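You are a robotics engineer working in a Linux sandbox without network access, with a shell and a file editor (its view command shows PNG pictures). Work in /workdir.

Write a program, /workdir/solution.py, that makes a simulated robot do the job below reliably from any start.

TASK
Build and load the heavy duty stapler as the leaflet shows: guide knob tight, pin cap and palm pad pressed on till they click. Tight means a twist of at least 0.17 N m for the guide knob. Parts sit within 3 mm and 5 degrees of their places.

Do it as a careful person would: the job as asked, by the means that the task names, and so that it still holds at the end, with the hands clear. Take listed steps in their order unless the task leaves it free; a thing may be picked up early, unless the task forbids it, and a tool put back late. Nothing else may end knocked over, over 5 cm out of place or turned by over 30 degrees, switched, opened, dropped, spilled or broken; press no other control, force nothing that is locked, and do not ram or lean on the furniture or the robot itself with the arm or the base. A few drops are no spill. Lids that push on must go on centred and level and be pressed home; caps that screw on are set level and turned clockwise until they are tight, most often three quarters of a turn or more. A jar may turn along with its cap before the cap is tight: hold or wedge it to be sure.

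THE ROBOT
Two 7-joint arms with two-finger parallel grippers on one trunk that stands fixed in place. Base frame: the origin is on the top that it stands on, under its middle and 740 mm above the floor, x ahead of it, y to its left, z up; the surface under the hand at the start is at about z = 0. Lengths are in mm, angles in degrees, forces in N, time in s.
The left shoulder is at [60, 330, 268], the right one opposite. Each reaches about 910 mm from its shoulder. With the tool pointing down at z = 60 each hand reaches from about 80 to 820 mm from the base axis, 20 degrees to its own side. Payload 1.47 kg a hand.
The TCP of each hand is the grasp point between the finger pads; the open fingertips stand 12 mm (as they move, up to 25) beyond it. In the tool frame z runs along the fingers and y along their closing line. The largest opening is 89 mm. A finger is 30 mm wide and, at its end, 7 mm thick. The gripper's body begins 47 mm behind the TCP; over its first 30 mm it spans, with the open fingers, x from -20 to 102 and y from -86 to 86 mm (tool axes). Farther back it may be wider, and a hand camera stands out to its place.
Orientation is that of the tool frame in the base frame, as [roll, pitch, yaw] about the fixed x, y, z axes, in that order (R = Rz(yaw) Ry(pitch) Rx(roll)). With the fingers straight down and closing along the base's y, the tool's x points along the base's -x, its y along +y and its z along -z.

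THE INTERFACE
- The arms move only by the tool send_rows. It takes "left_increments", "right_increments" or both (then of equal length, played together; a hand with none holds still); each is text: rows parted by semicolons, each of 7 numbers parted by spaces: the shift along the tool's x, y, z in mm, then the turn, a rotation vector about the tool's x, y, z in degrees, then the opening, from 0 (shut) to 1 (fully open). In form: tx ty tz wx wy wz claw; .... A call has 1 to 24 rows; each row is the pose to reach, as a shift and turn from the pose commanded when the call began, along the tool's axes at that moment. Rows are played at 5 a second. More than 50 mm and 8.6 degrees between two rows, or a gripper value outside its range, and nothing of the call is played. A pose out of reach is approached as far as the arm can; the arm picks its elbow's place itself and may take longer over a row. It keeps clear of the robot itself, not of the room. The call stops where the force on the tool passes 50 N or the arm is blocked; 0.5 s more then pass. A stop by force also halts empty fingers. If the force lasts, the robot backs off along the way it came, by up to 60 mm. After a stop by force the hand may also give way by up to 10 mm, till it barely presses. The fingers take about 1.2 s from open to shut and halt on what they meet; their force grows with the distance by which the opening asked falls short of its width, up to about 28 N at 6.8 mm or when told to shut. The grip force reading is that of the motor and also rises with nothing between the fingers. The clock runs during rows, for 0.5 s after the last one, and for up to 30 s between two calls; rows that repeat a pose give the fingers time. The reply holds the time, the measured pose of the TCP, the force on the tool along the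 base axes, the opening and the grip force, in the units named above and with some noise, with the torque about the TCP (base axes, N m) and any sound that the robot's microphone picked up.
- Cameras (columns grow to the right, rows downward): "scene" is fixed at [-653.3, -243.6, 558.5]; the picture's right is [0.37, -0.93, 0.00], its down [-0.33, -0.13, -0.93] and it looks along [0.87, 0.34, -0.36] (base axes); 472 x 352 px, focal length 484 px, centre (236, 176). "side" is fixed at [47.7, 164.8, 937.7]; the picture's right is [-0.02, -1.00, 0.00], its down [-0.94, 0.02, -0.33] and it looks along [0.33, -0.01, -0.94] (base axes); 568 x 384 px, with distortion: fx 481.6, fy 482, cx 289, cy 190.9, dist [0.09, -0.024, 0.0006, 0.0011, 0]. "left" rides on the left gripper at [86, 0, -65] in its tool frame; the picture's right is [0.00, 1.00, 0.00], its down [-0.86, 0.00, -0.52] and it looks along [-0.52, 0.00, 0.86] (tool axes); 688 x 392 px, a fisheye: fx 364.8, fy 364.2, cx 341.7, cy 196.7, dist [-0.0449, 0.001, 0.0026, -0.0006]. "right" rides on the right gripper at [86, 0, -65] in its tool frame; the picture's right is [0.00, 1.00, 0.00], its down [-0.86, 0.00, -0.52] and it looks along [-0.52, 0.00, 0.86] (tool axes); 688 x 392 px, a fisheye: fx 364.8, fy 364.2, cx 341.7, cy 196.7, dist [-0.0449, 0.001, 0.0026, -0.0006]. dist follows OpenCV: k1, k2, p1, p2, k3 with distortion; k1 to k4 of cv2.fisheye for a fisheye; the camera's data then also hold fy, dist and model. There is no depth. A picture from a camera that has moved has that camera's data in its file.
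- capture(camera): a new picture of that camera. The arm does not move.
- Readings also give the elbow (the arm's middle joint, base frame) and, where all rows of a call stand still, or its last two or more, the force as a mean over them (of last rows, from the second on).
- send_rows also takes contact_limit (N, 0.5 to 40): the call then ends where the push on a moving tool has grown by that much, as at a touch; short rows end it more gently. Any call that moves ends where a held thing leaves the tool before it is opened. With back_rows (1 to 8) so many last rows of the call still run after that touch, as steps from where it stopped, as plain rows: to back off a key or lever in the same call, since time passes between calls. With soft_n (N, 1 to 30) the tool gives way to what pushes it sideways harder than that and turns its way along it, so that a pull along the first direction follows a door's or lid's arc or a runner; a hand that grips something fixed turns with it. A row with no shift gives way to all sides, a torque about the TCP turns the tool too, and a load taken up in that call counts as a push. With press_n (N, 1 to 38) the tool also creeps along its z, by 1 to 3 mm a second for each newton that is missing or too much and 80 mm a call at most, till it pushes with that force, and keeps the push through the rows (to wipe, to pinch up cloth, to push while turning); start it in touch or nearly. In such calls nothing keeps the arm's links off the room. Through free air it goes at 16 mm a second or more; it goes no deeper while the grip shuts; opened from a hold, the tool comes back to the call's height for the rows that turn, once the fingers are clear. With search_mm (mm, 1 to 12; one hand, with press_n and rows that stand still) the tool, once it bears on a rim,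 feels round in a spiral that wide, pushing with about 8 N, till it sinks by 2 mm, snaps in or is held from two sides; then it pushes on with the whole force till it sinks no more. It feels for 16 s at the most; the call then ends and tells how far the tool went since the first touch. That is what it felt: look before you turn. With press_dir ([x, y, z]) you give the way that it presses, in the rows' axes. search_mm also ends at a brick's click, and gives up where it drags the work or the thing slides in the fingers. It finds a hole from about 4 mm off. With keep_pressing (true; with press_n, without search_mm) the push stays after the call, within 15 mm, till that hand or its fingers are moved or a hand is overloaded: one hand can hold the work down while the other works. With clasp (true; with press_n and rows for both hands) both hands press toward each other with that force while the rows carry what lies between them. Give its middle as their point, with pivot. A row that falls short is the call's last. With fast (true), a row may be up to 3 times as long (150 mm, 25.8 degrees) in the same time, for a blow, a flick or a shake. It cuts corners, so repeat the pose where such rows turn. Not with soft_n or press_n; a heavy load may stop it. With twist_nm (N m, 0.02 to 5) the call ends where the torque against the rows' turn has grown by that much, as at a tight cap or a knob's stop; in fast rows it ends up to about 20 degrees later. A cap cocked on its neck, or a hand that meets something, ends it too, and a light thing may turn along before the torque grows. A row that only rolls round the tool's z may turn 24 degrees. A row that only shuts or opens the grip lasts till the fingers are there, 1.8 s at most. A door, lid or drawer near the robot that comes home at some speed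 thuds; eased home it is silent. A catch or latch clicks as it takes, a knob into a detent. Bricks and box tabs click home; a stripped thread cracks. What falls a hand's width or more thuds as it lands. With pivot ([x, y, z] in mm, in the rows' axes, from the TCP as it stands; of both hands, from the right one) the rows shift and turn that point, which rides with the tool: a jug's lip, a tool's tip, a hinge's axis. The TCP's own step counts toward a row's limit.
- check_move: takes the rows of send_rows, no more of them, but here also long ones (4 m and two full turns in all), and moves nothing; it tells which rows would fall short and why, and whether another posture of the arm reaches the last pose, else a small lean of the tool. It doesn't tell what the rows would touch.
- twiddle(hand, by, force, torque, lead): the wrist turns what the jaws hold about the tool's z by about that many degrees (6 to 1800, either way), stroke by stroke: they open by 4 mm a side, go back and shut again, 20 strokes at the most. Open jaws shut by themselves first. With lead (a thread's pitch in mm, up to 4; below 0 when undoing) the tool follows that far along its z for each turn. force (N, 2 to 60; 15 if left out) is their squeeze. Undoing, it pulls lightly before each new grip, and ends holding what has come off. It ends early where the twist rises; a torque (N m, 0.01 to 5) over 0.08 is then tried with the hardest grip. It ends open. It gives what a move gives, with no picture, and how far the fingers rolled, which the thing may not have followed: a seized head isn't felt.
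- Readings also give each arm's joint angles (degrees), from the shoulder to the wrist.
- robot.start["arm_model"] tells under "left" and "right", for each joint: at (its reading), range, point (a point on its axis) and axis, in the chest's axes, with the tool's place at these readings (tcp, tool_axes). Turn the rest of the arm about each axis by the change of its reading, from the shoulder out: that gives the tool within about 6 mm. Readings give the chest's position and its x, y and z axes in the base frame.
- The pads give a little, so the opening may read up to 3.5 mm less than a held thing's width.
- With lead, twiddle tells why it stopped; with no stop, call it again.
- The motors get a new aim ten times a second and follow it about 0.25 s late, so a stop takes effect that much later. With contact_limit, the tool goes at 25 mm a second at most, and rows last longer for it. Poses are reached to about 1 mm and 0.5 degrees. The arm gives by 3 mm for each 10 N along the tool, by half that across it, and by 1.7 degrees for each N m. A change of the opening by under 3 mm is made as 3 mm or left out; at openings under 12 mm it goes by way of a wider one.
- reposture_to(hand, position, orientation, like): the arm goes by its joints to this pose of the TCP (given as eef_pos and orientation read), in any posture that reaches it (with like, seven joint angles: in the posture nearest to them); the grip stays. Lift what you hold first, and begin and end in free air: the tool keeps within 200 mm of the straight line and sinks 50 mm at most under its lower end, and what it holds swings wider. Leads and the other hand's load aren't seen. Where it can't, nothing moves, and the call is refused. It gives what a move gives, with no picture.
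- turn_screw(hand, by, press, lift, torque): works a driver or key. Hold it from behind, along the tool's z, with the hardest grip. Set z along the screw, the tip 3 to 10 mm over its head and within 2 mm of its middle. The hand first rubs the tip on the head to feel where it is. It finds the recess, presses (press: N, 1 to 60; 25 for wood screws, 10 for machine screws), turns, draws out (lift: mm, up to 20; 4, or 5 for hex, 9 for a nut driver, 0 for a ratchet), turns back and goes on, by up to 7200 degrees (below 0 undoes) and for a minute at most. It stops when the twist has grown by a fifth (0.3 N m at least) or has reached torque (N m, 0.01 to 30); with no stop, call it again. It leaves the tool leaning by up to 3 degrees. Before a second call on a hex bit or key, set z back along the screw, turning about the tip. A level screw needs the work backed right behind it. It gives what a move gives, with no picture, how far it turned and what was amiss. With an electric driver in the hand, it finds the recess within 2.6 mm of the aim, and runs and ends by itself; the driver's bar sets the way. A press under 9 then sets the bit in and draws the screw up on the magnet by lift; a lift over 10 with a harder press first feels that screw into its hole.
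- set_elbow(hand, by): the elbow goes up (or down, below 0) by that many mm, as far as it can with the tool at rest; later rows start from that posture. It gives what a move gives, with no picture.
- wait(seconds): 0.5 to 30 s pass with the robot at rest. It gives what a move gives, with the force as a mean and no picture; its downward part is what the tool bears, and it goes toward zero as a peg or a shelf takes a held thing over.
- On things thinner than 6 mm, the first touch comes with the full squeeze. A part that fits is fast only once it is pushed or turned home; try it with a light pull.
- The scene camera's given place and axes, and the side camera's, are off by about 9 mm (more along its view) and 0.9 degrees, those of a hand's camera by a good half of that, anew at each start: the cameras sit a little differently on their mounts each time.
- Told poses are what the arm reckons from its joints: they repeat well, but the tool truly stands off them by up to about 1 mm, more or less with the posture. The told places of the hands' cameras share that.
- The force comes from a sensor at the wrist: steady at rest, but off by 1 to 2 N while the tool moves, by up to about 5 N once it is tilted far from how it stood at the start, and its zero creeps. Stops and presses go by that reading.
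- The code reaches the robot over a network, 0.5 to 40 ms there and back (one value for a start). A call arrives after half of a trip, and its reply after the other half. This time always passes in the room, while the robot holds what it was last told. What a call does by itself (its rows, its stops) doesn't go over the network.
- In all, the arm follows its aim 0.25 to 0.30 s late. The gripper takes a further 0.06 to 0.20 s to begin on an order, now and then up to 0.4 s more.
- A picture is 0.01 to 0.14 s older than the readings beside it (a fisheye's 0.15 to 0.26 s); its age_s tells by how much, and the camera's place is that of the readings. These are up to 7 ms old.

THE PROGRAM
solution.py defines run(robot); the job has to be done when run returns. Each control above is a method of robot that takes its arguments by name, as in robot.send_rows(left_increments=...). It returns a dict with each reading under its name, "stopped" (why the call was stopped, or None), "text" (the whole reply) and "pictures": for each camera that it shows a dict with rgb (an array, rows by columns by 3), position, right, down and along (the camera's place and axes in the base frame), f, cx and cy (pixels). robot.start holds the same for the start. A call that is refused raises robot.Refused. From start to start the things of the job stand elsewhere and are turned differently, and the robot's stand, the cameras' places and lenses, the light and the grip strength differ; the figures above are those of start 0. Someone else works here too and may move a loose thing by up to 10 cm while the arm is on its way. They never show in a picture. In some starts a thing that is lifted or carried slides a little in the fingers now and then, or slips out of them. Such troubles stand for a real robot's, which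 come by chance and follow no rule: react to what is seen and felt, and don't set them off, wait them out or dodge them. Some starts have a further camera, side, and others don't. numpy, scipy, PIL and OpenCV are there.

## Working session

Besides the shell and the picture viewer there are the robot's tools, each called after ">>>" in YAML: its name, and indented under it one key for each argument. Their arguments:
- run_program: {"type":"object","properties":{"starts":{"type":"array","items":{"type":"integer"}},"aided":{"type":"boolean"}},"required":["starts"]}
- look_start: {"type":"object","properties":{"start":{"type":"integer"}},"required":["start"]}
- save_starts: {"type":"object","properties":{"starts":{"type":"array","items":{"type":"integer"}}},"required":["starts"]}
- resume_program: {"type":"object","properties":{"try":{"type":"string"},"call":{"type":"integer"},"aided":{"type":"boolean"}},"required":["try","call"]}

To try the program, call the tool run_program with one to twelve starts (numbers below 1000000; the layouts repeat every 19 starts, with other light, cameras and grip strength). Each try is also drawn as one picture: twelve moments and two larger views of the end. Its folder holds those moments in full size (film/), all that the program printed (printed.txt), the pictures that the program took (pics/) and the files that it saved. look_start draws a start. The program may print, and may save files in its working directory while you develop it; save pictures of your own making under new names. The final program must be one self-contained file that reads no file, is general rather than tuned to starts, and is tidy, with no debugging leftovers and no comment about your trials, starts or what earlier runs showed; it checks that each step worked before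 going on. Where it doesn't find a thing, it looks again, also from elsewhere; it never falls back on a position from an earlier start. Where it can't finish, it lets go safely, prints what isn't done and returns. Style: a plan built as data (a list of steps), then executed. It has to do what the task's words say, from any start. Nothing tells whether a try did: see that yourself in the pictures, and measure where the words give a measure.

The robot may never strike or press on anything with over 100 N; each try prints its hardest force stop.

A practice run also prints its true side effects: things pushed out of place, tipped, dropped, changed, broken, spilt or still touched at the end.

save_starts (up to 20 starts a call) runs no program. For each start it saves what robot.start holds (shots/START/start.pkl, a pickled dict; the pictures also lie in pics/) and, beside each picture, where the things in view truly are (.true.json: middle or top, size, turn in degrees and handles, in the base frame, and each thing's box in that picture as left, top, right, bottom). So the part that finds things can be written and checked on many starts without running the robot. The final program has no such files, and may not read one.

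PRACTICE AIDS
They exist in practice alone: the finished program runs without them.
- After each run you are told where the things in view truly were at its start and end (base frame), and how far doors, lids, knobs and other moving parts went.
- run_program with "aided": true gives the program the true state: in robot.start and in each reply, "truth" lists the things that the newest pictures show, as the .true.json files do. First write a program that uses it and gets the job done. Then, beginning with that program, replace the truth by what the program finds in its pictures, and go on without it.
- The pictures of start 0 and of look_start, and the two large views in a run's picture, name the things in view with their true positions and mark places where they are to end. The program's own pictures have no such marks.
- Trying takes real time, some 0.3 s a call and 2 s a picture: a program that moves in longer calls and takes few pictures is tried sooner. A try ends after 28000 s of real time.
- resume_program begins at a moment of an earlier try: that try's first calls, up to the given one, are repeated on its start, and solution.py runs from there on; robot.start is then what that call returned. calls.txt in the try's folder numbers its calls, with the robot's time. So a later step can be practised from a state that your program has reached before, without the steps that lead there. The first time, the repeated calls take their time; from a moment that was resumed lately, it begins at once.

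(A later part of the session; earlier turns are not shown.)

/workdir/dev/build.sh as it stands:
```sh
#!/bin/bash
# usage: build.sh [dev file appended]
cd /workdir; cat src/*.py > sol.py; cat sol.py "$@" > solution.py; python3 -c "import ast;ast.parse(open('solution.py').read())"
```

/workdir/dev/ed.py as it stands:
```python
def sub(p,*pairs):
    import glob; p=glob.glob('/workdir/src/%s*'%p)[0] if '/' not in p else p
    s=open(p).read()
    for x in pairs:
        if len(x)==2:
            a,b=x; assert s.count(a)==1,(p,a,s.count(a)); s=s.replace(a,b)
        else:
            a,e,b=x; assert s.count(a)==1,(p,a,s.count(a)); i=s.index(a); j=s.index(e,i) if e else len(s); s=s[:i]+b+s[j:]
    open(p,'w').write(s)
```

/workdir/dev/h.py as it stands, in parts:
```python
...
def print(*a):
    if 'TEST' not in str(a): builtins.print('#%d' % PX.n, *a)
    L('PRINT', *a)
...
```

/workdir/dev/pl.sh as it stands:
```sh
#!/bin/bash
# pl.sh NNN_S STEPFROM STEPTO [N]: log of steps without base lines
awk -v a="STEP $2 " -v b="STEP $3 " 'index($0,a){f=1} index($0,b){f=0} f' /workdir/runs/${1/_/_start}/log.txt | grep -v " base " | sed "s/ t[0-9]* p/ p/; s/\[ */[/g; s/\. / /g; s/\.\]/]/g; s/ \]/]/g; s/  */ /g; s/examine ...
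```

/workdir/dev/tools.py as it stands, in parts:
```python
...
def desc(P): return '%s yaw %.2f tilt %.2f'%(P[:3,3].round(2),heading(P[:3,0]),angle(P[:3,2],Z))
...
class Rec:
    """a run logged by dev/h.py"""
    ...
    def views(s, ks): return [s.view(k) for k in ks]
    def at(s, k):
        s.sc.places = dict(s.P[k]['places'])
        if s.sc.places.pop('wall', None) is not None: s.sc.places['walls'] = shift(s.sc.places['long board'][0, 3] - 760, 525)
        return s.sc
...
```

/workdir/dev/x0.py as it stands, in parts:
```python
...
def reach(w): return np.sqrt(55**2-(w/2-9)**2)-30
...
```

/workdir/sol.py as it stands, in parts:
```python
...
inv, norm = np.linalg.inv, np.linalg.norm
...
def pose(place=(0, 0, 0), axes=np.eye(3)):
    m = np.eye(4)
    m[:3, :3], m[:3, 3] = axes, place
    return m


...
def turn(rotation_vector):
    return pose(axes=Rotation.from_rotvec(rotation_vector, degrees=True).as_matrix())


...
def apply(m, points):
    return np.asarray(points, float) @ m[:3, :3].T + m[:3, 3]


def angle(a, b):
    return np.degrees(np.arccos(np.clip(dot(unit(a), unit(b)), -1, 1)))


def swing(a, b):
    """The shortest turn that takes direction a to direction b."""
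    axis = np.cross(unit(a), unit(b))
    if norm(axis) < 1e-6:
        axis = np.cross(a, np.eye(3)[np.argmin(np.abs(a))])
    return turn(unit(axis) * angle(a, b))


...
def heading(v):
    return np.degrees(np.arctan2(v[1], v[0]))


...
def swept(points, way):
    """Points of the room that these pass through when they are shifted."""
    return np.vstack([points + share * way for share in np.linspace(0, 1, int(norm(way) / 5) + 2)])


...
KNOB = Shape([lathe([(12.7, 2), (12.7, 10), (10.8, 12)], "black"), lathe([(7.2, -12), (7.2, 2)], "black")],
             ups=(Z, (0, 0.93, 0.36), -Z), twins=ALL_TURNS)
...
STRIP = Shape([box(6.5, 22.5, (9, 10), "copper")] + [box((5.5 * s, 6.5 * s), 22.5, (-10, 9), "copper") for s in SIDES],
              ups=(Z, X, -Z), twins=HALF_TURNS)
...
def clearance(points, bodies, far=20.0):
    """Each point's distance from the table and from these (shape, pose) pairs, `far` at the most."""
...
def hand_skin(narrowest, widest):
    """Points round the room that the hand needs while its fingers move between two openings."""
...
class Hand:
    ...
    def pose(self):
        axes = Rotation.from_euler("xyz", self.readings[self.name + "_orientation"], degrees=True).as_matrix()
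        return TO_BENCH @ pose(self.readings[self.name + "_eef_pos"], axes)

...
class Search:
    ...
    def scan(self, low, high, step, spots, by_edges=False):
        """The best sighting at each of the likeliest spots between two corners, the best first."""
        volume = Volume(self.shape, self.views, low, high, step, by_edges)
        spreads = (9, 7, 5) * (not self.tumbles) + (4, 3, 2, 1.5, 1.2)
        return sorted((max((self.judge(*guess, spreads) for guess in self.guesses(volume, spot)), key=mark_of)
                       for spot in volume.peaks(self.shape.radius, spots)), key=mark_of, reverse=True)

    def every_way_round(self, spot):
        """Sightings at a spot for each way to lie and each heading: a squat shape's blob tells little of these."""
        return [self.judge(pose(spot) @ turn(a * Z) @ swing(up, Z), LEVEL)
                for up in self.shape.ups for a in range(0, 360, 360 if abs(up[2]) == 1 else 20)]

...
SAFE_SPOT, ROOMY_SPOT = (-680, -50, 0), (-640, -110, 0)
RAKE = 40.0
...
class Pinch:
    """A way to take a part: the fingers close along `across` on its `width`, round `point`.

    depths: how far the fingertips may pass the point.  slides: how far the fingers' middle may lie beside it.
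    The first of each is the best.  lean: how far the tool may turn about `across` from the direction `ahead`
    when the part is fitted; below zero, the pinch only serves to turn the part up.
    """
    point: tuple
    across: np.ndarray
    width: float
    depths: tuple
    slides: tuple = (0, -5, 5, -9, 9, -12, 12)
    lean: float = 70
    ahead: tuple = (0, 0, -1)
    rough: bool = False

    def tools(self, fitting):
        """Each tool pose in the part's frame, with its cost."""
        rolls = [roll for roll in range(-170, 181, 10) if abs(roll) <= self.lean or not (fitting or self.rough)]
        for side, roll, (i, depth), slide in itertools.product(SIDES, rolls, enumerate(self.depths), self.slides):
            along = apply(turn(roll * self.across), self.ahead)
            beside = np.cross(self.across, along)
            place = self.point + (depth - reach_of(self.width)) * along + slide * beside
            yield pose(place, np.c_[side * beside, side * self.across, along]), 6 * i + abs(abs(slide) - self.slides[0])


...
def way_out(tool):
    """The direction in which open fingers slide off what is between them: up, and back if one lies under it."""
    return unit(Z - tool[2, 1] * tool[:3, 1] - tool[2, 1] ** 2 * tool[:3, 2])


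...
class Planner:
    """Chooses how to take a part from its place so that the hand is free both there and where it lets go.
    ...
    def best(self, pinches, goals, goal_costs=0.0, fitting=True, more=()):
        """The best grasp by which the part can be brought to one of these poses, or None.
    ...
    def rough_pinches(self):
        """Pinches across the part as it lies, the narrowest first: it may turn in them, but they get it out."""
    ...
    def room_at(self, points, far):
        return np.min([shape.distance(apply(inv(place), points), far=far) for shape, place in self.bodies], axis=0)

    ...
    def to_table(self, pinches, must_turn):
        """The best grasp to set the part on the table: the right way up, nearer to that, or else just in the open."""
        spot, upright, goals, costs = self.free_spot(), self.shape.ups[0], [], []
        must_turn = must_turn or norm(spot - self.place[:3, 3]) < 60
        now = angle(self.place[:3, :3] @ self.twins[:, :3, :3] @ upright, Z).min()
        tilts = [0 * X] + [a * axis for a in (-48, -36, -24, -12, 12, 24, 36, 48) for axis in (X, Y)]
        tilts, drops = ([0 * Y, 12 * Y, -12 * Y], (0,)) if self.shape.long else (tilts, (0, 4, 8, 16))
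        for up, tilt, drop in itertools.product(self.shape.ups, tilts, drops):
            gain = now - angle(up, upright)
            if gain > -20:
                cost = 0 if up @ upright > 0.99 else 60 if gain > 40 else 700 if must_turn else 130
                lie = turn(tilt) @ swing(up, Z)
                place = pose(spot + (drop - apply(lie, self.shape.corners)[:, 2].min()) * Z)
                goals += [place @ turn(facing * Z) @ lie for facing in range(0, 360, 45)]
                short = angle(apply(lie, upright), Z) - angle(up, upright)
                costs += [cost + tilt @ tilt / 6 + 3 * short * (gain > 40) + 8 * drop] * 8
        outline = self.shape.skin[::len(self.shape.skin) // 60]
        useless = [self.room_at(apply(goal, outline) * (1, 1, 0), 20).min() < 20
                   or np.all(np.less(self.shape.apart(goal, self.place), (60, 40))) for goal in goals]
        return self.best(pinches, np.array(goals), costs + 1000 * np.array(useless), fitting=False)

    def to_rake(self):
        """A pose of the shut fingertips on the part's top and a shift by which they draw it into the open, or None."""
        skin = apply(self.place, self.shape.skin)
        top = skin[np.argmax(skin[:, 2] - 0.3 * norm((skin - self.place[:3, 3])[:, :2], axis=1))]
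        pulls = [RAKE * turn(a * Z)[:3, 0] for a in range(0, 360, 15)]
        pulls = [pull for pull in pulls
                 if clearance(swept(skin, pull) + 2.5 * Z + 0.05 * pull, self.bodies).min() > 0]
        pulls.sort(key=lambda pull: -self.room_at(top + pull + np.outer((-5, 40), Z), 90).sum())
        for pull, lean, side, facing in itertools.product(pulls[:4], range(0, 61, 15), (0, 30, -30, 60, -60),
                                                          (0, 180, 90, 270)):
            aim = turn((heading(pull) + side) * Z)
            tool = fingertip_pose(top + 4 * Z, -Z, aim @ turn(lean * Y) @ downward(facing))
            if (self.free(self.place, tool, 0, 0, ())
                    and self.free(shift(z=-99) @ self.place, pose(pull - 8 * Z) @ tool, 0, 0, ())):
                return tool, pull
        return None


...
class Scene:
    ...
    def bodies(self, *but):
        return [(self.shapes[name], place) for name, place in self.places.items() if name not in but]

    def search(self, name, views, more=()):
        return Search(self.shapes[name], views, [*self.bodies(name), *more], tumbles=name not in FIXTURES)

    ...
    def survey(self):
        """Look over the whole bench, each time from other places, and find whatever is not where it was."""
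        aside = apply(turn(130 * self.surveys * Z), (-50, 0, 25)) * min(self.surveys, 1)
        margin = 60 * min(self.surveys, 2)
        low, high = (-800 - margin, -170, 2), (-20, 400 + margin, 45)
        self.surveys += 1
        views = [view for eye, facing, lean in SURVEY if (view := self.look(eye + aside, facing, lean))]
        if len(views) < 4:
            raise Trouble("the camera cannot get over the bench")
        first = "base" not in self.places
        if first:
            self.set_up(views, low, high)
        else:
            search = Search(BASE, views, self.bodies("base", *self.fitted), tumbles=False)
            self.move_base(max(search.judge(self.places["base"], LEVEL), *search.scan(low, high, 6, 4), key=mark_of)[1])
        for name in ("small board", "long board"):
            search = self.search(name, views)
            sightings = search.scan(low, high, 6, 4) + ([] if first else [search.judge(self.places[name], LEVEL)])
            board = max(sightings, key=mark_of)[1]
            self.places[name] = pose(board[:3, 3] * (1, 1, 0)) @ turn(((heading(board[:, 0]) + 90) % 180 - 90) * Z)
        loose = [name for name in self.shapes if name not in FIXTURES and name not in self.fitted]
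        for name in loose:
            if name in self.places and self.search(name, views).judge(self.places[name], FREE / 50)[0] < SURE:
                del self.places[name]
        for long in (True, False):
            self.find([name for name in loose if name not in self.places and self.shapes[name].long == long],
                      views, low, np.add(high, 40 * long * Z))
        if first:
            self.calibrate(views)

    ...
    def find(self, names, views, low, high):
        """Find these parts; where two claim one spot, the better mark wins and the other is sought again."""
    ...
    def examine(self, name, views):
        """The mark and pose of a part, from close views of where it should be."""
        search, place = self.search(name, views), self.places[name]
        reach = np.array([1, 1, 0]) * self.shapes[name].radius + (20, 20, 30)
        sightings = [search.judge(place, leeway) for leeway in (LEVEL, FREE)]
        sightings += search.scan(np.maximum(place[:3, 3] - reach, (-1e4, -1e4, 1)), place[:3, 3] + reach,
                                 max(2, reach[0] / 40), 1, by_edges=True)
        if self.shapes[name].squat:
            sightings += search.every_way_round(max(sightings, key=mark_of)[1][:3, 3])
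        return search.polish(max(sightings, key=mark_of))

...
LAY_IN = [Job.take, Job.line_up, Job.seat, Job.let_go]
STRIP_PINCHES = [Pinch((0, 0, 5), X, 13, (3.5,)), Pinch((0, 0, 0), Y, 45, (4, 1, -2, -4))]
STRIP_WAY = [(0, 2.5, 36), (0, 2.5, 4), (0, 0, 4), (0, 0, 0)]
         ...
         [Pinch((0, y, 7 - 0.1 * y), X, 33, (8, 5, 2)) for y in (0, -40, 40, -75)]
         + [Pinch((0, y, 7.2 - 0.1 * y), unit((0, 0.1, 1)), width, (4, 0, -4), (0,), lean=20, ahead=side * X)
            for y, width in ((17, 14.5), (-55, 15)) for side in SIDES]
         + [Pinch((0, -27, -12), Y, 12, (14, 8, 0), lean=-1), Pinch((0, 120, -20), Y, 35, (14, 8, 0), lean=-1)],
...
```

View /tmp/a.png

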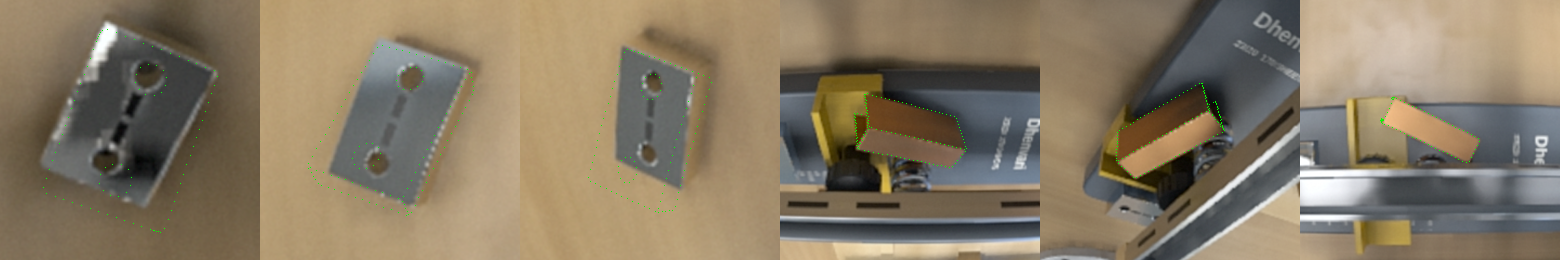

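```bash
cd /workdir/dev && python3 - <<'E'
from ed import sub
sub('60',
('''        sightings += search.scan(np.maximum(place[:3, 3] - reach''','''        if self.shapes[name].squat''','''        for _ in range(2):
            middle = place[:3, 3]
            sightings += search.scan(np.maximum(middle - reach, (-1e4, -1e4, 1)), middle + reach,
                                     max(2, reach[0] / 40), 1, by_edges=True)
            place = max(sightings, key=mark_of)[1]
            if norm(place[:3, 3] - middle) < 15:
                break
'''),
('''search.every_way_round(max(sightings, key=mark_of)[1][:3, 3])''','''search.every_way_round(place[:3, 3])'''))
sub('90',('''STRIP_PINCHES = [Pinch((0, 0, 5), X, 13, (3.5,)), Pinch((0, 0, 0), Y, 45, (4, 1, -2, -4))]''',
'''STRIP_PINCHES = [Pinch((0, 0, 5), X, 13, (3.5,)), Pinch((0, 0, 0), Y, 45, (4, 1, -2, -4)),
                 Pinch((0, 17, 5), X, 13, (3.5,), lean=-1)]'''))
E
cd ..; bash dev/build.sh; dev/py <<'E'
def ori(T): return 'f%d l%d' % (heading(T[:3, 0]) % 360, round(angle(T[:3, 2], -Z)*np.sign(T[2, 0] + 1e-3)))
def show(g,P,S): return g and 'c%d w%d %s>%s up %s drop %.0f head %.0f'%(g.cost,g.width,ori(P@g.tool),ori(g.goal@g.tool),g.goal[2,:3].round(2),apply(g.goal,S.corners)[:,2].min(),heading(g.goal[:,1])-90)
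R=Rec('050_873743'); sc=R.at(18); V=R.views([16,17,18]); m,Q=sc.examine('anvil',V); print('examine',m,desc(Q))
R=Rec('050_681925'); sc=R.at(215); P=sc.places['front strip']; pl=Planner(R.hand.arm,STRIP,P,sc.bodies('front strip'),[]); t=time.time(); print(show(pl.to_table(STRIP_PINCHES,False),P,STRIP),time.time()-t)
R=Rec('050_406598'); sc=R.at(88); P=sc.places['guide knob']; pl=Planner(R.hand.arm,KNOB,P,sc.bodies('guide knob'),[]); t=time.time(); print(desc(inv(sc.places['base'])@P),show(pl.to_table(pl.rough_pinches(),False),P,KNOB),time.time()-t, pl.to_rake() is not None)
R=Rec('050_600582'); sc=R.at(341)
for n in STEP:
  st=STEP[n]; S=st.shape
  if n in('rear strip','hinge pin'): continue
  for up in S.ups[1:]:
        P=pose(np.add(ROOMY_SPOT if S.long else (-680,-90,0),-(S.corners@up).min()*Z))@turn(270*Z)@swing(up,Z); pl=Planner(R.hand.arm,S,P,sc.bodies('lever',n),[])
        t=time.time(); g=pl.to_table(st.pinches,True)
        print(n,up.round(1),show(g,P,S),'%.0fs'%(time.time()-t))
E
dev/pl.sh 050_290813 2 3 8
```

```text
examine 1.3632762586693916 [-693.56 -100.45    4.7 ] yaw 155.90 tilt 0.00
None 21.938567399978638
[-56.21  44.12  12.16] yaw 162.99 tilt 93.79 c367 w30 f35 l50>f190 l-48 up [-0.   -0.21  0.98] drop 16 head 0 6.669320821762085 True
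anvil [0. 1. 0.] c118 w36 f180 l-30>f269 l60 up [ 0. -0.  1.] drop 4 head 0 2s
anvil [1. 0. 0.] c79 w26 f89 l-30>f270 l60 up [ 0. -0.  1.] drop 0 head 90 2s
anvil [-0. -0. -1.] c138 w26 f270 l60>f135 l-30 up [1. 0. 0.] drop 0 head -225 3s
paper guide [0. 1. 0.] c102 w80 f180 l-30>f270 l60 up [-0.  0.  1.] drop 4 head 0 1s
paper guide [ 0.  -0.4 -0.9] c294 w80 f180 l-36>f270 l56 up [ 0.    0.91 -0.41] drop 0 head -180 2s
guide knob [0.  0.9 0.4] c34 w25 f180 l-29>f135 l40 up [-0.  0.  1.] drop 0 head -135 1s
guide knob [-0. -0. -1.] c276 w25 f59 l60>f135 l-39 up [-0.85 -0.49  0.16] drop 8 head -50 2s
return spring [0. 1. 0.] c62 w18 f180 l-40>f90 l50 up [-0.  0.  1.] drop 0 head -180 1s
magazine [1. 0. 0.] c181 w13 f89 l-10>f89 l68 up [0.21 0.   0.98] drop 0 head -90 2s
magazine [-1. -0. -0.] c192 w13 f270 l-10>f270 l68 up [-0.21  0.    0.98] drop 0 head -90 2s
magazine [-0. -0. -1.] c702 w22 f180 l0>f135 l0 up [ 0.  0. -1.] drop 0 head -135 1s
front strip [1. 0. 0.] c91 w45 f270 l60>f135 l-30 up [ 0. -0.  1.] drop 0 head -225 2s
front strip [-0. -0. -1.] c152 w45 f89 l-30>f270 l60 up [1. 0. 0.] drop 0 head 90 2s
pusher [1. 0. 0.] c167 w72 f89 l-20>f270 l58 up [0.21 0.   0.98] drop 4 head 90 2s
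pusher [-1. -0. -0.] c160 w72 f89 l50>f135 l-28 up [-0.21  0.    0.98] drop 4 head -45 2s
pusher [-0. -0. -1.] c149 w72 f89 l-30>f270 l60 up [1. 0. 0.] drop 0 head 90 3s
lever [1. 0. 0.] c741 w14 f174 l0>f129 l0 up [1. 0. 0.] drop 0 head -135 2s
lever [-1. -0. -0.] c742 w14 f185 l0>f140 l0 up [-1.  0.  0.] drop 0 head -135 2s
lever [ 0.  -0.1 -1. ] c202 w12 f84 l-40>f225 l50 up [-1.  0.  0.] drop 0 head -135 2s
pin cap [0. 1. 0.] c133 w20 f180 l-20>f269 l58 up [0.   0.21 0.98] drop 0 head 0 1s
pin cap [-0. -0. -1.] c168 w20 f59 l60>f135 l-30 up [-0.87 -0.5   0.  ] drop 4 head -45 2s
palm pad [0. 1. 0.] c73 w38 f180 l-30>f269 l60 up [ 0. -0.  1.] drop 0 head 0 1s
palm pad [-0. -0. -1.] c111 w38 f139 l-40>f89 l50 up [ 0.64 -0.77  0.  ] drop 0 head -90 2s
#174 p32 STEP 2 guide knob
#191 p35 ex guide knob 0.80 [41 81 4] [-444.8 282 10.2] err[-0 -0.1 -0.8] tilt 69/69 
#191 p35 grasp None
#191 p35 grasp c140 w25/32 f269 l29>f134 l-38
#206 p36 PRINT guide knob: TEST drop at [-322.3 -162.8 93.9] w0
#237 p43 survey missing ['guide knob']
#288 p55 comb [-342.8 264.7 67.8]
#304 p58 ex guide knob 0.24 [15 0 0] [-324 264.8 74.3] err[285.5 515.1 63.3] tilt 69/68 
```

```bash
cd /workdir/dev && python3 - <<'E'
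from ed import sub
sub('50',
('''        tilts = [0 * X] + [a * axis for a in (-48''','''            gain = now''','''        axes, drops = ((Y,), (0,)) if self.shape.long else ((X, Y), (0, 4, 8, 16))
        tilts = [0 * X] + [a * axis for a in (-48, -36, -24, -12, 12, 24, 36, 48) for axis in axes]
        for up, tilt, drop in itertools.product(self.shape.ups, tilts, drops):
'''))
E
cd ..; bash dev/build.sh; dev/py <<'E'
def ori(T): return 'f%d l%d' % (heading(T[:3, 0]) % 360, round(angle(T[:3, 2], -Z)*np.sign(T[2, 0] + 1e-3)))
def show(g,P,S): return g and 'c%d w%d %s>%s up %s drop %.0f head %.0f'%(g.cost,g.width,ori(P@g.tool),ori(g.goal@g.tool),g.goal[2,:3].round(2),apply(g.goal,S.corners)[:,2].min(),heading(g.goal[:,1])-90)
R=Rec('050_600582'); sc=R.at(341)
for n in ('lever','magazine'):
  st=STEP[n]; S=st.shape
  for up in S.ups[1:]:
        P=pose(np.add(ROOMY_SPOT,-(S.corners@up).min()*Z))@turn(270*Z)@swing(up,Z); pl=Planner(R.hand.arm,S,P,sc.bodies('lever',n),[])
        print(n,up.round(1),show(pl.to_table(st.pinches,True),P,S))
R=Rec('050_681925'); sc=R.at(215); P=sc.places['front strip']; B=sc.bodies('front strip'); o=[]
for tw in STRIP.twins:
  for T,c in STRIP_PINCHES[2].tools(False):
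    T=P@tw@T
    if angle(T[:3,2],-Z)<80:
        pts=apply(T,hand_skin(13,20)); pts=np.vstack([pts+b*way_out(T) for b in (0,15,35)]); cl=clearance(pts,B,1.); k=cl.argmin()
        o.append((int((cl<1).sum()),round(cl[k],1),ori(T),apply(inv(sc.places['base']),pts[k]).round()))
print(sorted(o,key=lambda x:x[0])[:4])
R=Rec('050_290813'); ks=R.find('guide knob','survey'); G=np.split(ks,np.flatnonzero(np.diff(ks)>1)+1)
for ks in G[:4]:
    ks=list(ks[:8]); sc=R.at(ks[-1]); sc.places.pop('guide knob',None); s=sc.search('guide knob',R.views(ks))
    print([[(round(float(m),2),P[:2,3].round().tolist()) for m,P in s.scan((-920,y,2),(-20,520,45),4,5)][:2] for y in (-265,-290)])
E
```

```text
lever [1. 0. 0.] c253 w14 f174 l-10>f123 l65 up [0.41 0.   0.91] drop 0 head -135
lever [-1. -0. -0.] c254 w14 f185 l-10>f146 l65 up [-0.41  0.    0.91] drop 0 head -135
lever [ 0.  -0.1 -1. ] c202 w12 f84 l-40>f225 l50 up [-1.  0.  0.] drop 0 head -135
magazine [1. 0. 0.] c181 w13 f89 l-10>f89 l68 up [0.21 0.   0.98] drop 0 head -90
magazine [-1. -0. -0.] c192 w13 f270 l-10>f270 l68 up [-0.21  0.    0.98] drop 0 head -90
magazine [-0. -0. -1.] c607 w22 f180 l0>f135 l42 up [ 0.67  0.   -0.74] drop 0 head -135
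[(18, np.float64(-1.6), 'f245 l-13', array([-31., -90.,  31.])), (20, np.float64(-1.5), 'f244 l-5', array([-11., -79.,  43.])), (22, np.float64(-1.2), 'f65 l13', array([-11., -80.,  43.])), (22, np.float64(-1.8), 'f243 l9', array([-11., -79.,  44.]))]
[[(0.62, [-609.0, -250.0]), (-0.05, [-444.0, -271.0])], [(0.63, [-609.0, -251.0]), (0.08, [-155.0, 127.0])]]
[[(0.67, [-608.0, -250.0]), (0.15, [-342.0, 280.0])], [(0.67, [-608.0, -250.0]), (0.13, [-343.0, 280.0])]]
[[(0.54, [-608.0, -249.0]), (0.0, [-436.0, -271.0])], [(0.53, [-610.0, -247.0]), (0.11, [-153.0, 128.0])]]
[[(0.7, [-609.0, -250.0]), (-0.06, [-483.0, -270.0])], [(0.72, [-610.0, -251.0]), (0.06, [-490.0, -284.0])]]
```

```bash
cd /workdir/dev && python3 - <<'E'
from ed import sub
sub('50',
('''        axes, drops = ''','''            gain = now''','''        tilts = [0 * X] + [a * axis for a in (-48, -36, -24, -12, 12, 24, 36, 48) for axis in (X, Y)]
        for up, tilt, drop in itertools.product(self.shape.ups, tilts, (0, 4, 8, 16)):
'''),
('''    when the part is fitted; below zero, the pinch only serves to turn the part up.
''','''    when the part is fitted; below zero, the pinch only serves to turn the part up.
    only_fits: the part could stay hanging on a finger if it were let go over the table.
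'''),
('''    rough: bool = False

    def tools''','''    rough: bool = False
    only_fits: bool = False

    def tools'''),
('''        return self.best(pinches, np.array(goals), costs + 1000 * np.array(useless), fitting=False)
''','''        return self.best([pinch for pinch in pinches if not pinch.only_fits], np.array(goals),
                         costs + 1000 * np.array(useless), fitting=False)
'''),
('''        top = skin[np.argmax''','''            aim = turn''','''        pulls = [RAKE * turn(a * Z)[:3, 0] for a in range(0, 360, 15)]
        pulls = [pull for pull in pulls
                 if clearance(swept(skin, pull) + 2.5 * Z + 0.05 * pull, self.bodies).min() > 0]
        pulls.sort(key=lambda pull: -self.room_at(middle + pull + np.outer((5, 50), Z), 90).sum())
        for forward, pull, lean, side, facing in itertools.product((0, 0.5), pulls[:4], range(0, 61, 15),
                                                                   (0, 30, -30, 60, -60), (0, 180, 90, 270)):
            top = skin[np.argmax(skin[:, 2] - 0.3 * norm((skin - middle - forward * pull)[:, :2], axis=1))]
'''),
('''        skin = apply(self.place, self.shape.skin)
''','''        skin, middle = apply(self.place, self.shape.skin), self.place[:3, 3]
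'''))
sub('90',('''(4, 0, -4), (0,), lean=20, ahead=side * X)
            for y, width''','''(4, 0, -4), (0,), lean=20, ahead=side * X,
                  only_fits=True) for y, width'''))
sub('60',('(-800 - margin, -170, 2)','(-800 - margin, -170 - margin, 2)'))
E
cd ..; bash dev/build.sh; awk 'length>120' src/*.py; dev/py <<'E'
def ori(T): return 'f%d l%d' % (heading(T[:3, 0]) % 360, round(angle(T[:3, 2], -Z)*np.sign(T[2, 0] + 1e-3)))
def show(g,P,S): return g and 'c%d w%d %s>%s up %s drop %.0f head %.0f'%(g.cost,g.width,ori(P@g.tool),ori(g.goal@g.tool),g.goal[2,:3].round(2),apply(g.goal,S.corners)[:,2].min(),heading(g.goal[:,1])-90)
R=Rec('050_600582'); sc=R.at(341)
for n in ('lever','magazine'):
  st=STEP[n]; S=st.shape
  for up in S.ups[1:]:
        P=pose(np.add(ROOMY_SPOT,-(S.corners@up).min()*Z))@turn(270*Z)@swing(up,Z); pl=Planner(R.hand.arm,S,P,sc.bodies('lever',n),[])
        print(n,up.round(1),show(pl.to_table(st.pinches,True),P,S))
R=Rec('050_681925'); sc=R.at(215); P=sc.places['front strip']; pl=Planner(R.hand.arm,STRIP,P,sc.bodies('front strip'),[]); t=time.time(); r=pl.to_rake(); print(r and (ori(r[0]),r[1]),time.time()-t)
E
grep "STEP 8 \|STEP 2 " runs/050_start{464764,600582,406598}/log.txt; sed -n '1,25p' dev/g7.py
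```

```text
lever [1. 0. 0.] c751 w12 f89 l0>f135 l0 up [1. 0. 0.] drop 0 head -45
lever [-1. -0. -0.] c757 w12 f89 l0>f225 l0 up [-1.  0.  0.] drop 0 head 45
lever [ 0.  -0.1 -1. ] c162 w12 f84 l-40>f225 l50 up [-1.  0.  0.] drop 0 head -135
magazine [1. 0. 0.] c181 w13 f89 l-10>f89 l68 up [0.21 0.   0.98] drop 0 head -90
magazine [-1. -0. -0.] c192 w13 f270 l-10>f270 l68 up [-0.21  0.    0.98] drop 0 head -90
magazine [-0. -0. -1.] c229 w22 f179 l-30>f147 l78 up [ 0.91 -0.41  0.  ] drop 0 head -90
('f195 l0', array([-38.64, -10.35,   0.  ])) 2.1830618381500244
runs/050_start464764/log.txt:#169 t255 p32 STEP 2 guide knob
runs/050_start464764/log.txt:#1088 t1635 p158 STEP 8 lever
runs/050_start600582/log.txt:#176 t257 p32 STEP 2 guide knob
runs/050_start600582/log.txt:#1471 t2223 p221 STEP 8 lever
runs/050_start406598/log.txt:#182 t272 p33 STEP 2 guide knob
# Monte Carlo: fallen part round the base; is there a grasp?  g7.py NAME PIC N SEED
from tools import *
def cases(name,k,N,seed,run='046_4500'):
    R=Rec(run); sc=R.at(k); rng=np.random.default_rng(seed); st=STEP[name]; B=sc.places['base']; bodies=sc.bodies(name); out=[]
    while len(out)<N:
        up=st.shape.ups[1] if rng.random()<.6 else st.shape.ups[rng.integers(len(st.shape.ups))]; lie=turn(rng.uniform(0,360)*Z)@swing(up,Z)
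        xy=apply(B,(rng.uniform(-85,85),rng.uniform(*( (60,185) if name=='pin cap' else (-170,170))),0))*(1,1,0)
        for fl in (0,8,18):
            P=pose(xy+(fl+.05-apply(lie,st.shape.corners)[:,2].min())*Z)@lie
            if clearance(apply(P,st.shape.skin)+.7*Z,bodies).min()>0:
                if fl==0 or clearance((xy+(fl+1)*Z)[None],bodies)[0]<2: out.append(P)
                break
    return R,sc,st,bodies,out
if __name__=='__main__':
    name=sys.argv[1]; R,sc,st,bodies,Ps=cases(name,*map(int,sys.argv[2:5])); bad=[]
    for P in Ps:
        pl=Planner(R.hand.arm,st.shape,P,bodies,[])
        g=pl.to_table(pl.rough_pinches(),False) or pl.to_table(st.pinches,False)
        if not g: bad.append(P)
    print(name,len(bad),'of',len(Ps),[tuple(apply(inv(sc.places['base']),P[:3,3]).round().astype(int).tolist()) for P in bad])
    pickle.dump((int(sys.argv[2]),bad),open('/tmp/bad_%s.pkl'%name.replace(' ','_'),'wb'))
```

```bash
cd /workdir && ls && ls dev && cat dev/final.sh && cat dev/go.sh && df -h . && du -sh runs && wc -l dev/src/* 2>/dev/null; ls src 2>/dev/null
```

```text
dev
pics
runs
shots
sol.py
solution.py
src
start0
ba.py
build.sh
c.sh
c1.py
c2.py
c3.py
c4.py
c5.py
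c6.py
c7.py
cal7.pkl
cal_005_left.pkl
cal_006_left.pkl
cal_006_right.pkl
calls.sh
colour.py
drop.py
drop2.py
e1.py
e10.py
e11.py
e2.py
e3.py
e4.py
e5.py
e6.py
e7.py
e8.py
e8s.py
e9.py
e9s.py
ed.py
final.sh
g1.py
g2.py
g3.py
g4.py
g5.py
g6.py
g7.py
g8.py
go.sh
h.py
lay.py
lay.txt
ld0.py
ld1.py
lib0.py
load.pkl
log.sh
m1.py
norough.py
p2.sh
par.sh
pf1.py
pf2.py
pl.sh
py
solution_049.py
sp1.py
src_029
src_030pre
src_031
src_032
src_043
src_045
src_049
stat.py
t1.py
t2.py
t3.py
t4.py
tools.py
v1.py
vis.py
x0.py
x1.py
x10.py
x2.py
x3.py
x4.py
x5.py
x6.py
x7.py
x8.py
x9.py
#!/bin/bash
# the final build: no harness, no DEV lines, two blank lines round section heads
cd /workdir; cat src/*.py > sol.py
python3 - <<'P'
import re
s=''.join(l for l in open('sol.py') if '# DEV' not in l)
s=re.sub(r'\n{4,}','\n\n\n',s); s=re.sub(r'\n+(# -{20,})',r'\n\n\n\1',s)
open('solution.py','w').write(s.rstrip('\n')+'\n')
P
python3 -c "import solution"; awk 'length>120' solution.py; wc -l solution.py; md5sum solution.py
#!/bin/bash
# go.sh [RUN_S STEP [STOP]]
cd /workdir; bash dev/build.sh dev/h.py $HOOK
if [ -n "$2" ]; then sed -i "s/^RESUME = None  #R/RESUME = ('${1/_/_start}', $2)/" solution.py; grep "STEP $2 " runs/${1/_/_start}/log.txt; fi
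if [ -n "$3" ]; then sed -i "s/^STOP = None/STOP = $3/" solution.py; fi
python3 -c "import solution"
Filesystem      Size  Used Avail Use% Mounted on
/dev/vda        252G  4.9G   77G   6% /
3.1G	runs
10_math.py
20_shapes.py
30_hand.py
40_view.py
45_find.py
50_grasp.py
60_scene.py
70_job.py
90_plan.py
```

```bash
cd /workdir && diff -ru dev/src_049 src | head -400
```

```text
diff -ru dev/src_049/45_find.py src/45_find.py
--- dev/src_049/45_find.py	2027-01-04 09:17:16.714565698 +0000
+++ src/45_find.py	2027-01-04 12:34:37.954022526 +0000
@@ -199,13 +199,13 @@
 def find_in_fingers(shape, place, view):
     """The mark and pose of a held part that was at that pose and may have slid or swung between the pads.
 
-    One view tells little of a small part's swing, so that needs strong signs.
+    One view tells little of a swing, so that needs strong signs unless a long part's weight can bring it about.
     """
     across, up = view.tool[:3, 1], way_out(view.tool)
     skin = apply(place, shape.skin)
     gaps = view.fingers.distance(apply(inv(view.tool), skin))
     pivot = pose(skin[gaps < gaps.min() + 1].mean(0), np.c_[np.cross(across, up), across, up])
-    sightings, doubt = [], 0.01 if shape.long else 0.35
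+    sightings, doubt = [], 0.01 if shape.long and abs(across[2]) < 0.5 else 0.35
     for drop, swung in grid([0, -1.5, 2, 4, 6, 9], [0, -5, 5, -11, 11, -18, 18, -27, 27]):
         moved = pivot @ shift(z=-drop) @ turn(swung * Y)
         for cost, leeway in ((0, (0.1, 0.1, 5, 0.1, 0.1, 0.1)), (doubt, (0.1, 0.1, 5, 0.1, 10, 0.1)),
diff -ru dev/src_049/50_grasp.py src/50_grasp.py
--- dev/src_049/50_grasp.py	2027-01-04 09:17:16.714582308 +0000
+++ src/50_grasp.py	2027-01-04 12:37:29.877570505 +0000
@@ -13,6 +13,7 @@
     depths: how far the fingertips may pass the point.  slides: how far the fingers' middle may lie beside it.
     The first of each is the best.  lean: how far the tool may turn about `across` from the direction `ahead`
     when the part is fitted; below zero, the pinch only serves to turn the part up.
+    only_fits: the part could stay hanging on a finger if it were let go over the table.
     """
     point: tuple
     across: np.ndarray
@@ -22,6 +23,7 @@
     lean: float = 70
     ahead: tuple = (0, 0, -1)
     rough: bool = False
+    only_fits: bool = False
 
     def tools(self, fitting):
         """Each tool pose in the part's frame, with its cost."""
@@ -49,6 +51,11 @@
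     return unit(Z - tool[2, 1] * tool[:3, 1] - tool[2, 1] ** 2 * tool[:3, 2])
 
 
+def can_back_out(tool, bodies):
+    """Whether the hand, backed out from this pose and raised, is well clear of tall things such as the walls."""
+    return clearance(apply(tool, hand_skin(0, OPEN)) + 40 * way_out(tool) + 120 * Z, bodies, 12).min() >= 12
+
+
 def fingertip_pose(point, way, orientation):
     """The pose, so turned, at which the shut fingers' foremost edge along `way` is at that point."""
     corners = np.vstack([solid.corners for solid in fingers(0).solids if solid.paint]) @ orientation[:3, :3].T
@@ -81,7 +88,8 @@
         points = np.vstack([points + back * way_out(tool) for back in (0, 15, 35)])
         if clearance(points, [*self.bodies, *more, (self.shape, part)], 1.0).min() < 1:
             return False
-        return all(self.arm.reaches(shift(z=up) @ tool, self.bodies) for up in (0, 100))
+        return (can_back_out(tool, self.bodies)
+                and all(self.arm.reaches(shift(z=up) @ tool, self.bodies) for up in (0, 100)))
 
     def easiest(self, parts, costs, tool, width, gaps, more=()):
         """The cheapest of a part's poses at which the hand is free: its cost, its index and the opening."""
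@@ -141,27 +149,29 @@
         tilts = [0 * X] + [a * axis for a in (-48, -36, -24, -12, 12, 24, 36, 48) for axis in (X, Y)]
         for up, tilt, drop in itertools.product(self.shape.ups, tilts, (0, 4, 8, 16)):
             gain = now - angle(up, upright)
-            cost = 0 if up @ upright > 0.99 else 60 if gain > 40 else 130 if gain > -20 and not must_turn else None
-            if cost is not None:
+            if gain > -20:
+                cost = 0 if up @ upright > 0.99 else 60 if gain > 40 else 700 if must_turn else 130
                 lie = turn(tilt) @ swing(up, Z)
                 place = pose(spot + (drop - apply(lie, self.shape.corners)[:, 2].min()) * Z)
                 goals += [place @ turn(facing * Z) @ lie for facing in range(0, 360, 45)]
                 short = angle(apply(lie, upright), Z) - angle(up, upright)
                 costs += [cost + tilt @ tilt / 6 + 3 * short * (gain > 40) + 8 * drop] * 8
         outline = self.shape.skin[::len(self.shape.skin) // 60]
-        cramped = np.array([self.room_at(apply(goal, outline) * (1, 1, 0), 20).min() < 20 for goal in goals])
-        return self.best(pinches, np.array(goals), costs + 1000 * cramped, fitting=False)
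+        useless = [self.room_at(apply(goal, outline) * (1, 1, 0), 20).min() < 20
+                   or np.all(np.less(self.shape.apart(goal, self.place), (60, 40))) for goal in goals]
+        return self.best([pinch for pinch in pinches if not pinch.only_fits], np.array(goals),
+                         costs + 1000 * np.array(useless), fitting=False)
 
     def to_rake(self):
         """A pose of the shut fingertips on the part's top and a shift by which they draw it into the open, or None."""
-        skin = apply(self.place, self.shape.skin)
-        top = skin[np.argmax(skin[:, 2] - 0.3 * norm((skin - self.place[:3, 3])[:, :2], axis=1))]
+        skin, middle = apply(self.place, self.shape.skin), self.place[:3, 3]
         pulls = [RAKE * turn(a * Z)[:3, 0] for a in range(0, 360, 15)]
         pulls = [pull for pull in pulls
                  if clearance(swept(skin, pull) + 2.5 * Z + 0.05 * pull, self.bodies).min() > 0]
-        pulls.sort(key=lambda pull: -self.room_at(top + pull + np.outer((-5, 40), Z), 90).sum())
-        for pull, lean, side, facing in itertools.product(pulls[:4], range(0, 61, 15), (0, 30, -30, 60, -60),
-                                                          (0, 180, 90, 270)):
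+        pulls.sort(key=lambda pull: -self.room_at(middle + pull + np.outer((5, 50), Z), 90).sum())
+        for forward, pull, lean, side, facing in itertools.product((0, 0.5), pulls[:4], range(0, 61, 15),
+                                                                   (0, 30, -30, 60, -60), (0, 180, 90, 270)):
+            top = skin[np.argmax(skin[:, 2] - 0.3 * norm((skin - middle - forward * pull)[:, :2], axis=1))]
             aim = turn((heading(pull) + side) * Z)
             tool = fingertip_pose(top + 4 * Z, -Z, aim @ turn(lean * Y) @ downward(facing))
             if (self.free(self.place, tool, 0, 0, ())
diff -ru dev/src_049/60_scene.py src/60_scene.py
--- dev/src_049/60_scene.py	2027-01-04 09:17:16.714597088 +0000
+++ src/60_scene.py	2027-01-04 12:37:29.878778016 +0000
@@ -108,7 +108,7 @@
         """Look over the whole bench, each time from other places, and find whatever is not where it was."""
         aside = apply(turn(130 * self.surveys * Z), (-50, 0, 25)) * min(self.surveys, 1)
         margin = 60 * min(self.surveys, 2)
-        low, high = (-800 - margin, -170, 2), (-20, 400 + margin, 45)
+        low, high = (-800 - margin, -170 - margin, 2), (-20, 400 + margin, 45)
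         self.surveys += 1
         views = [view for eye, facing, lean in SURVEY if (view := self.look(eye + aside, facing, lean))]
         if len(views) < 4:
@@ -160,10 +160,15 @@
         search, place = self.search(name, views), self.places[name]
         reach = np.array([1, 1, 0]) * self.shapes[name].radius + (20, 20, 30)
         sightings = [search.judge(place, leeway) for leeway in (LEVEL, FREE)]
-        sightings += search.scan(np.maximum(place[:3, 3] - reach, (-1e4, -1e4, 1)), place[:3, 3] + reach,
-                                 max(2, reach[0] / 40), 1, by_edges=True)
+        for _ in range(2):
+            middle = place[:3, 3]
+            sightings += search.scan(np.maximum(middle - reach, (-1e4, -1e4, 1)), middle + reach,
+                                     max(2, reach[0] / 40), 1, by_edges=True)
+            place = max(sightings, key=mark_of)[1]
+            if norm(place[:3, 3] - middle) < 15:
+                break
         if self.shapes[name].squat:
-            sightings += search.every_way_round(max(sightings, key=mark_of)[1][:3, 3])
+            sightings += search.every_way_round(place[:3, 3])
         return search.polish(max(sightings, key=mark_of))
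 
     def comb(self, name):
diff -ru dev/src_049/70_job.py src/70_job.py
--- dev/src_049/70_job.py	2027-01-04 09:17:16.714636378 +0000
+++ src/70_job.py	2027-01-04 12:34:37.954980047 +0000
@@ -404,7 +404,8 @@
         self.grasp = None
         hand.grip(max(hand.opening, hand.width + 6))
         if hand.pose[2, 3] < 180:
-            hand.move(pose(30 * way_out(hand.pose)) @ hand.pose, pace=10)
+            way = way_out(hand.pose) if can_back_out(hand.pose, self.scene.bodies()) else Z
+            hand.move(pose(30 * way) @ hand.pose, pace=10)
 
     def steps_left(self):
         return [step for step in self.plan if step.name not in self.scene.fitted]
diff -ru dev/src_049/90_plan.py src/90_plan.py
--- dev/src_049/90_plan.py	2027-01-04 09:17:16.714653958 +0000
+++ src/90_plan.py	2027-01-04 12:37:29.878277176 +0000
@@ -2,7 +2,8 @@
 # ---------------------------------------------------------------- the plan
 
 LAY_IN = [Job.take, Job.line_up, Job.seat, Job.let_go]
-STRIP_PINCHES = [Pinch((0, 0, 5), X, 13, (3.5,)), Pinch((0, 0, 0), Y, 45, (4, 1, -2, -4))]
+STRIP_PINCHES = [Pinch((0, 0, 5), X, 13, (3.5,)), Pinch((0, 0, 0), Y, 45, (4, 1, -2, -4)),
+                 Pinch((0, 17, 5), X, 13, (3.5,), lean=-1)]
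 STRIP_WAY = [(0, 2.5, 36), (0, 2.5, 4), (0, 0, 4), (0, 0, 0)]
 
 PLAN = [
@@ -28,8 +29,8 @@
          "magazine", shift(0, 6.2, 3.5), [(0, 2.5, 34), (0, 2.5, 14), (0, 0, 14), (0, 0, 0)], LAY_IN, loose=3),
     Step("lever", LEVER,
          [Pinch((0, y, 7 - 0.1 * y), X, 33, (8, 5, 2)) for y in (0, -40, 40, -75)]
-         + [Pinch((0, y, 7.2 - 0.1 * y), unit((0, 0.1, 1)), width, (4, 0, -4), (0,), lean=20, ahead=side * X)
-            for y, width in ((17, 14.5), (-55, 15)) for side in SIDES]
+         + [Pinch((0, y, 7.2 - 0.1 * y), unit((0, 0.1, 1)), width, (4, 0, -4), (0,), lean=20, ahead=side * X,
+                  only_fits=True) for y, width in ((17, 14.5), (-55, 15)) for side in SIDES]
          + [Pinch((0, -27, -12), Y, 12, (14, 8, 0), lean=-1), Pinch((0, 120, -20), Y, 35, (14, 8, 0), lean=-1)],
          "base", shift(0, -2.5, 89), [(0, 0, 42), (0, 0, 11), (0, 0, 0)], [Job.review, *LAY_IN],
          key=(0, 120.5, -21), loose=4),
```

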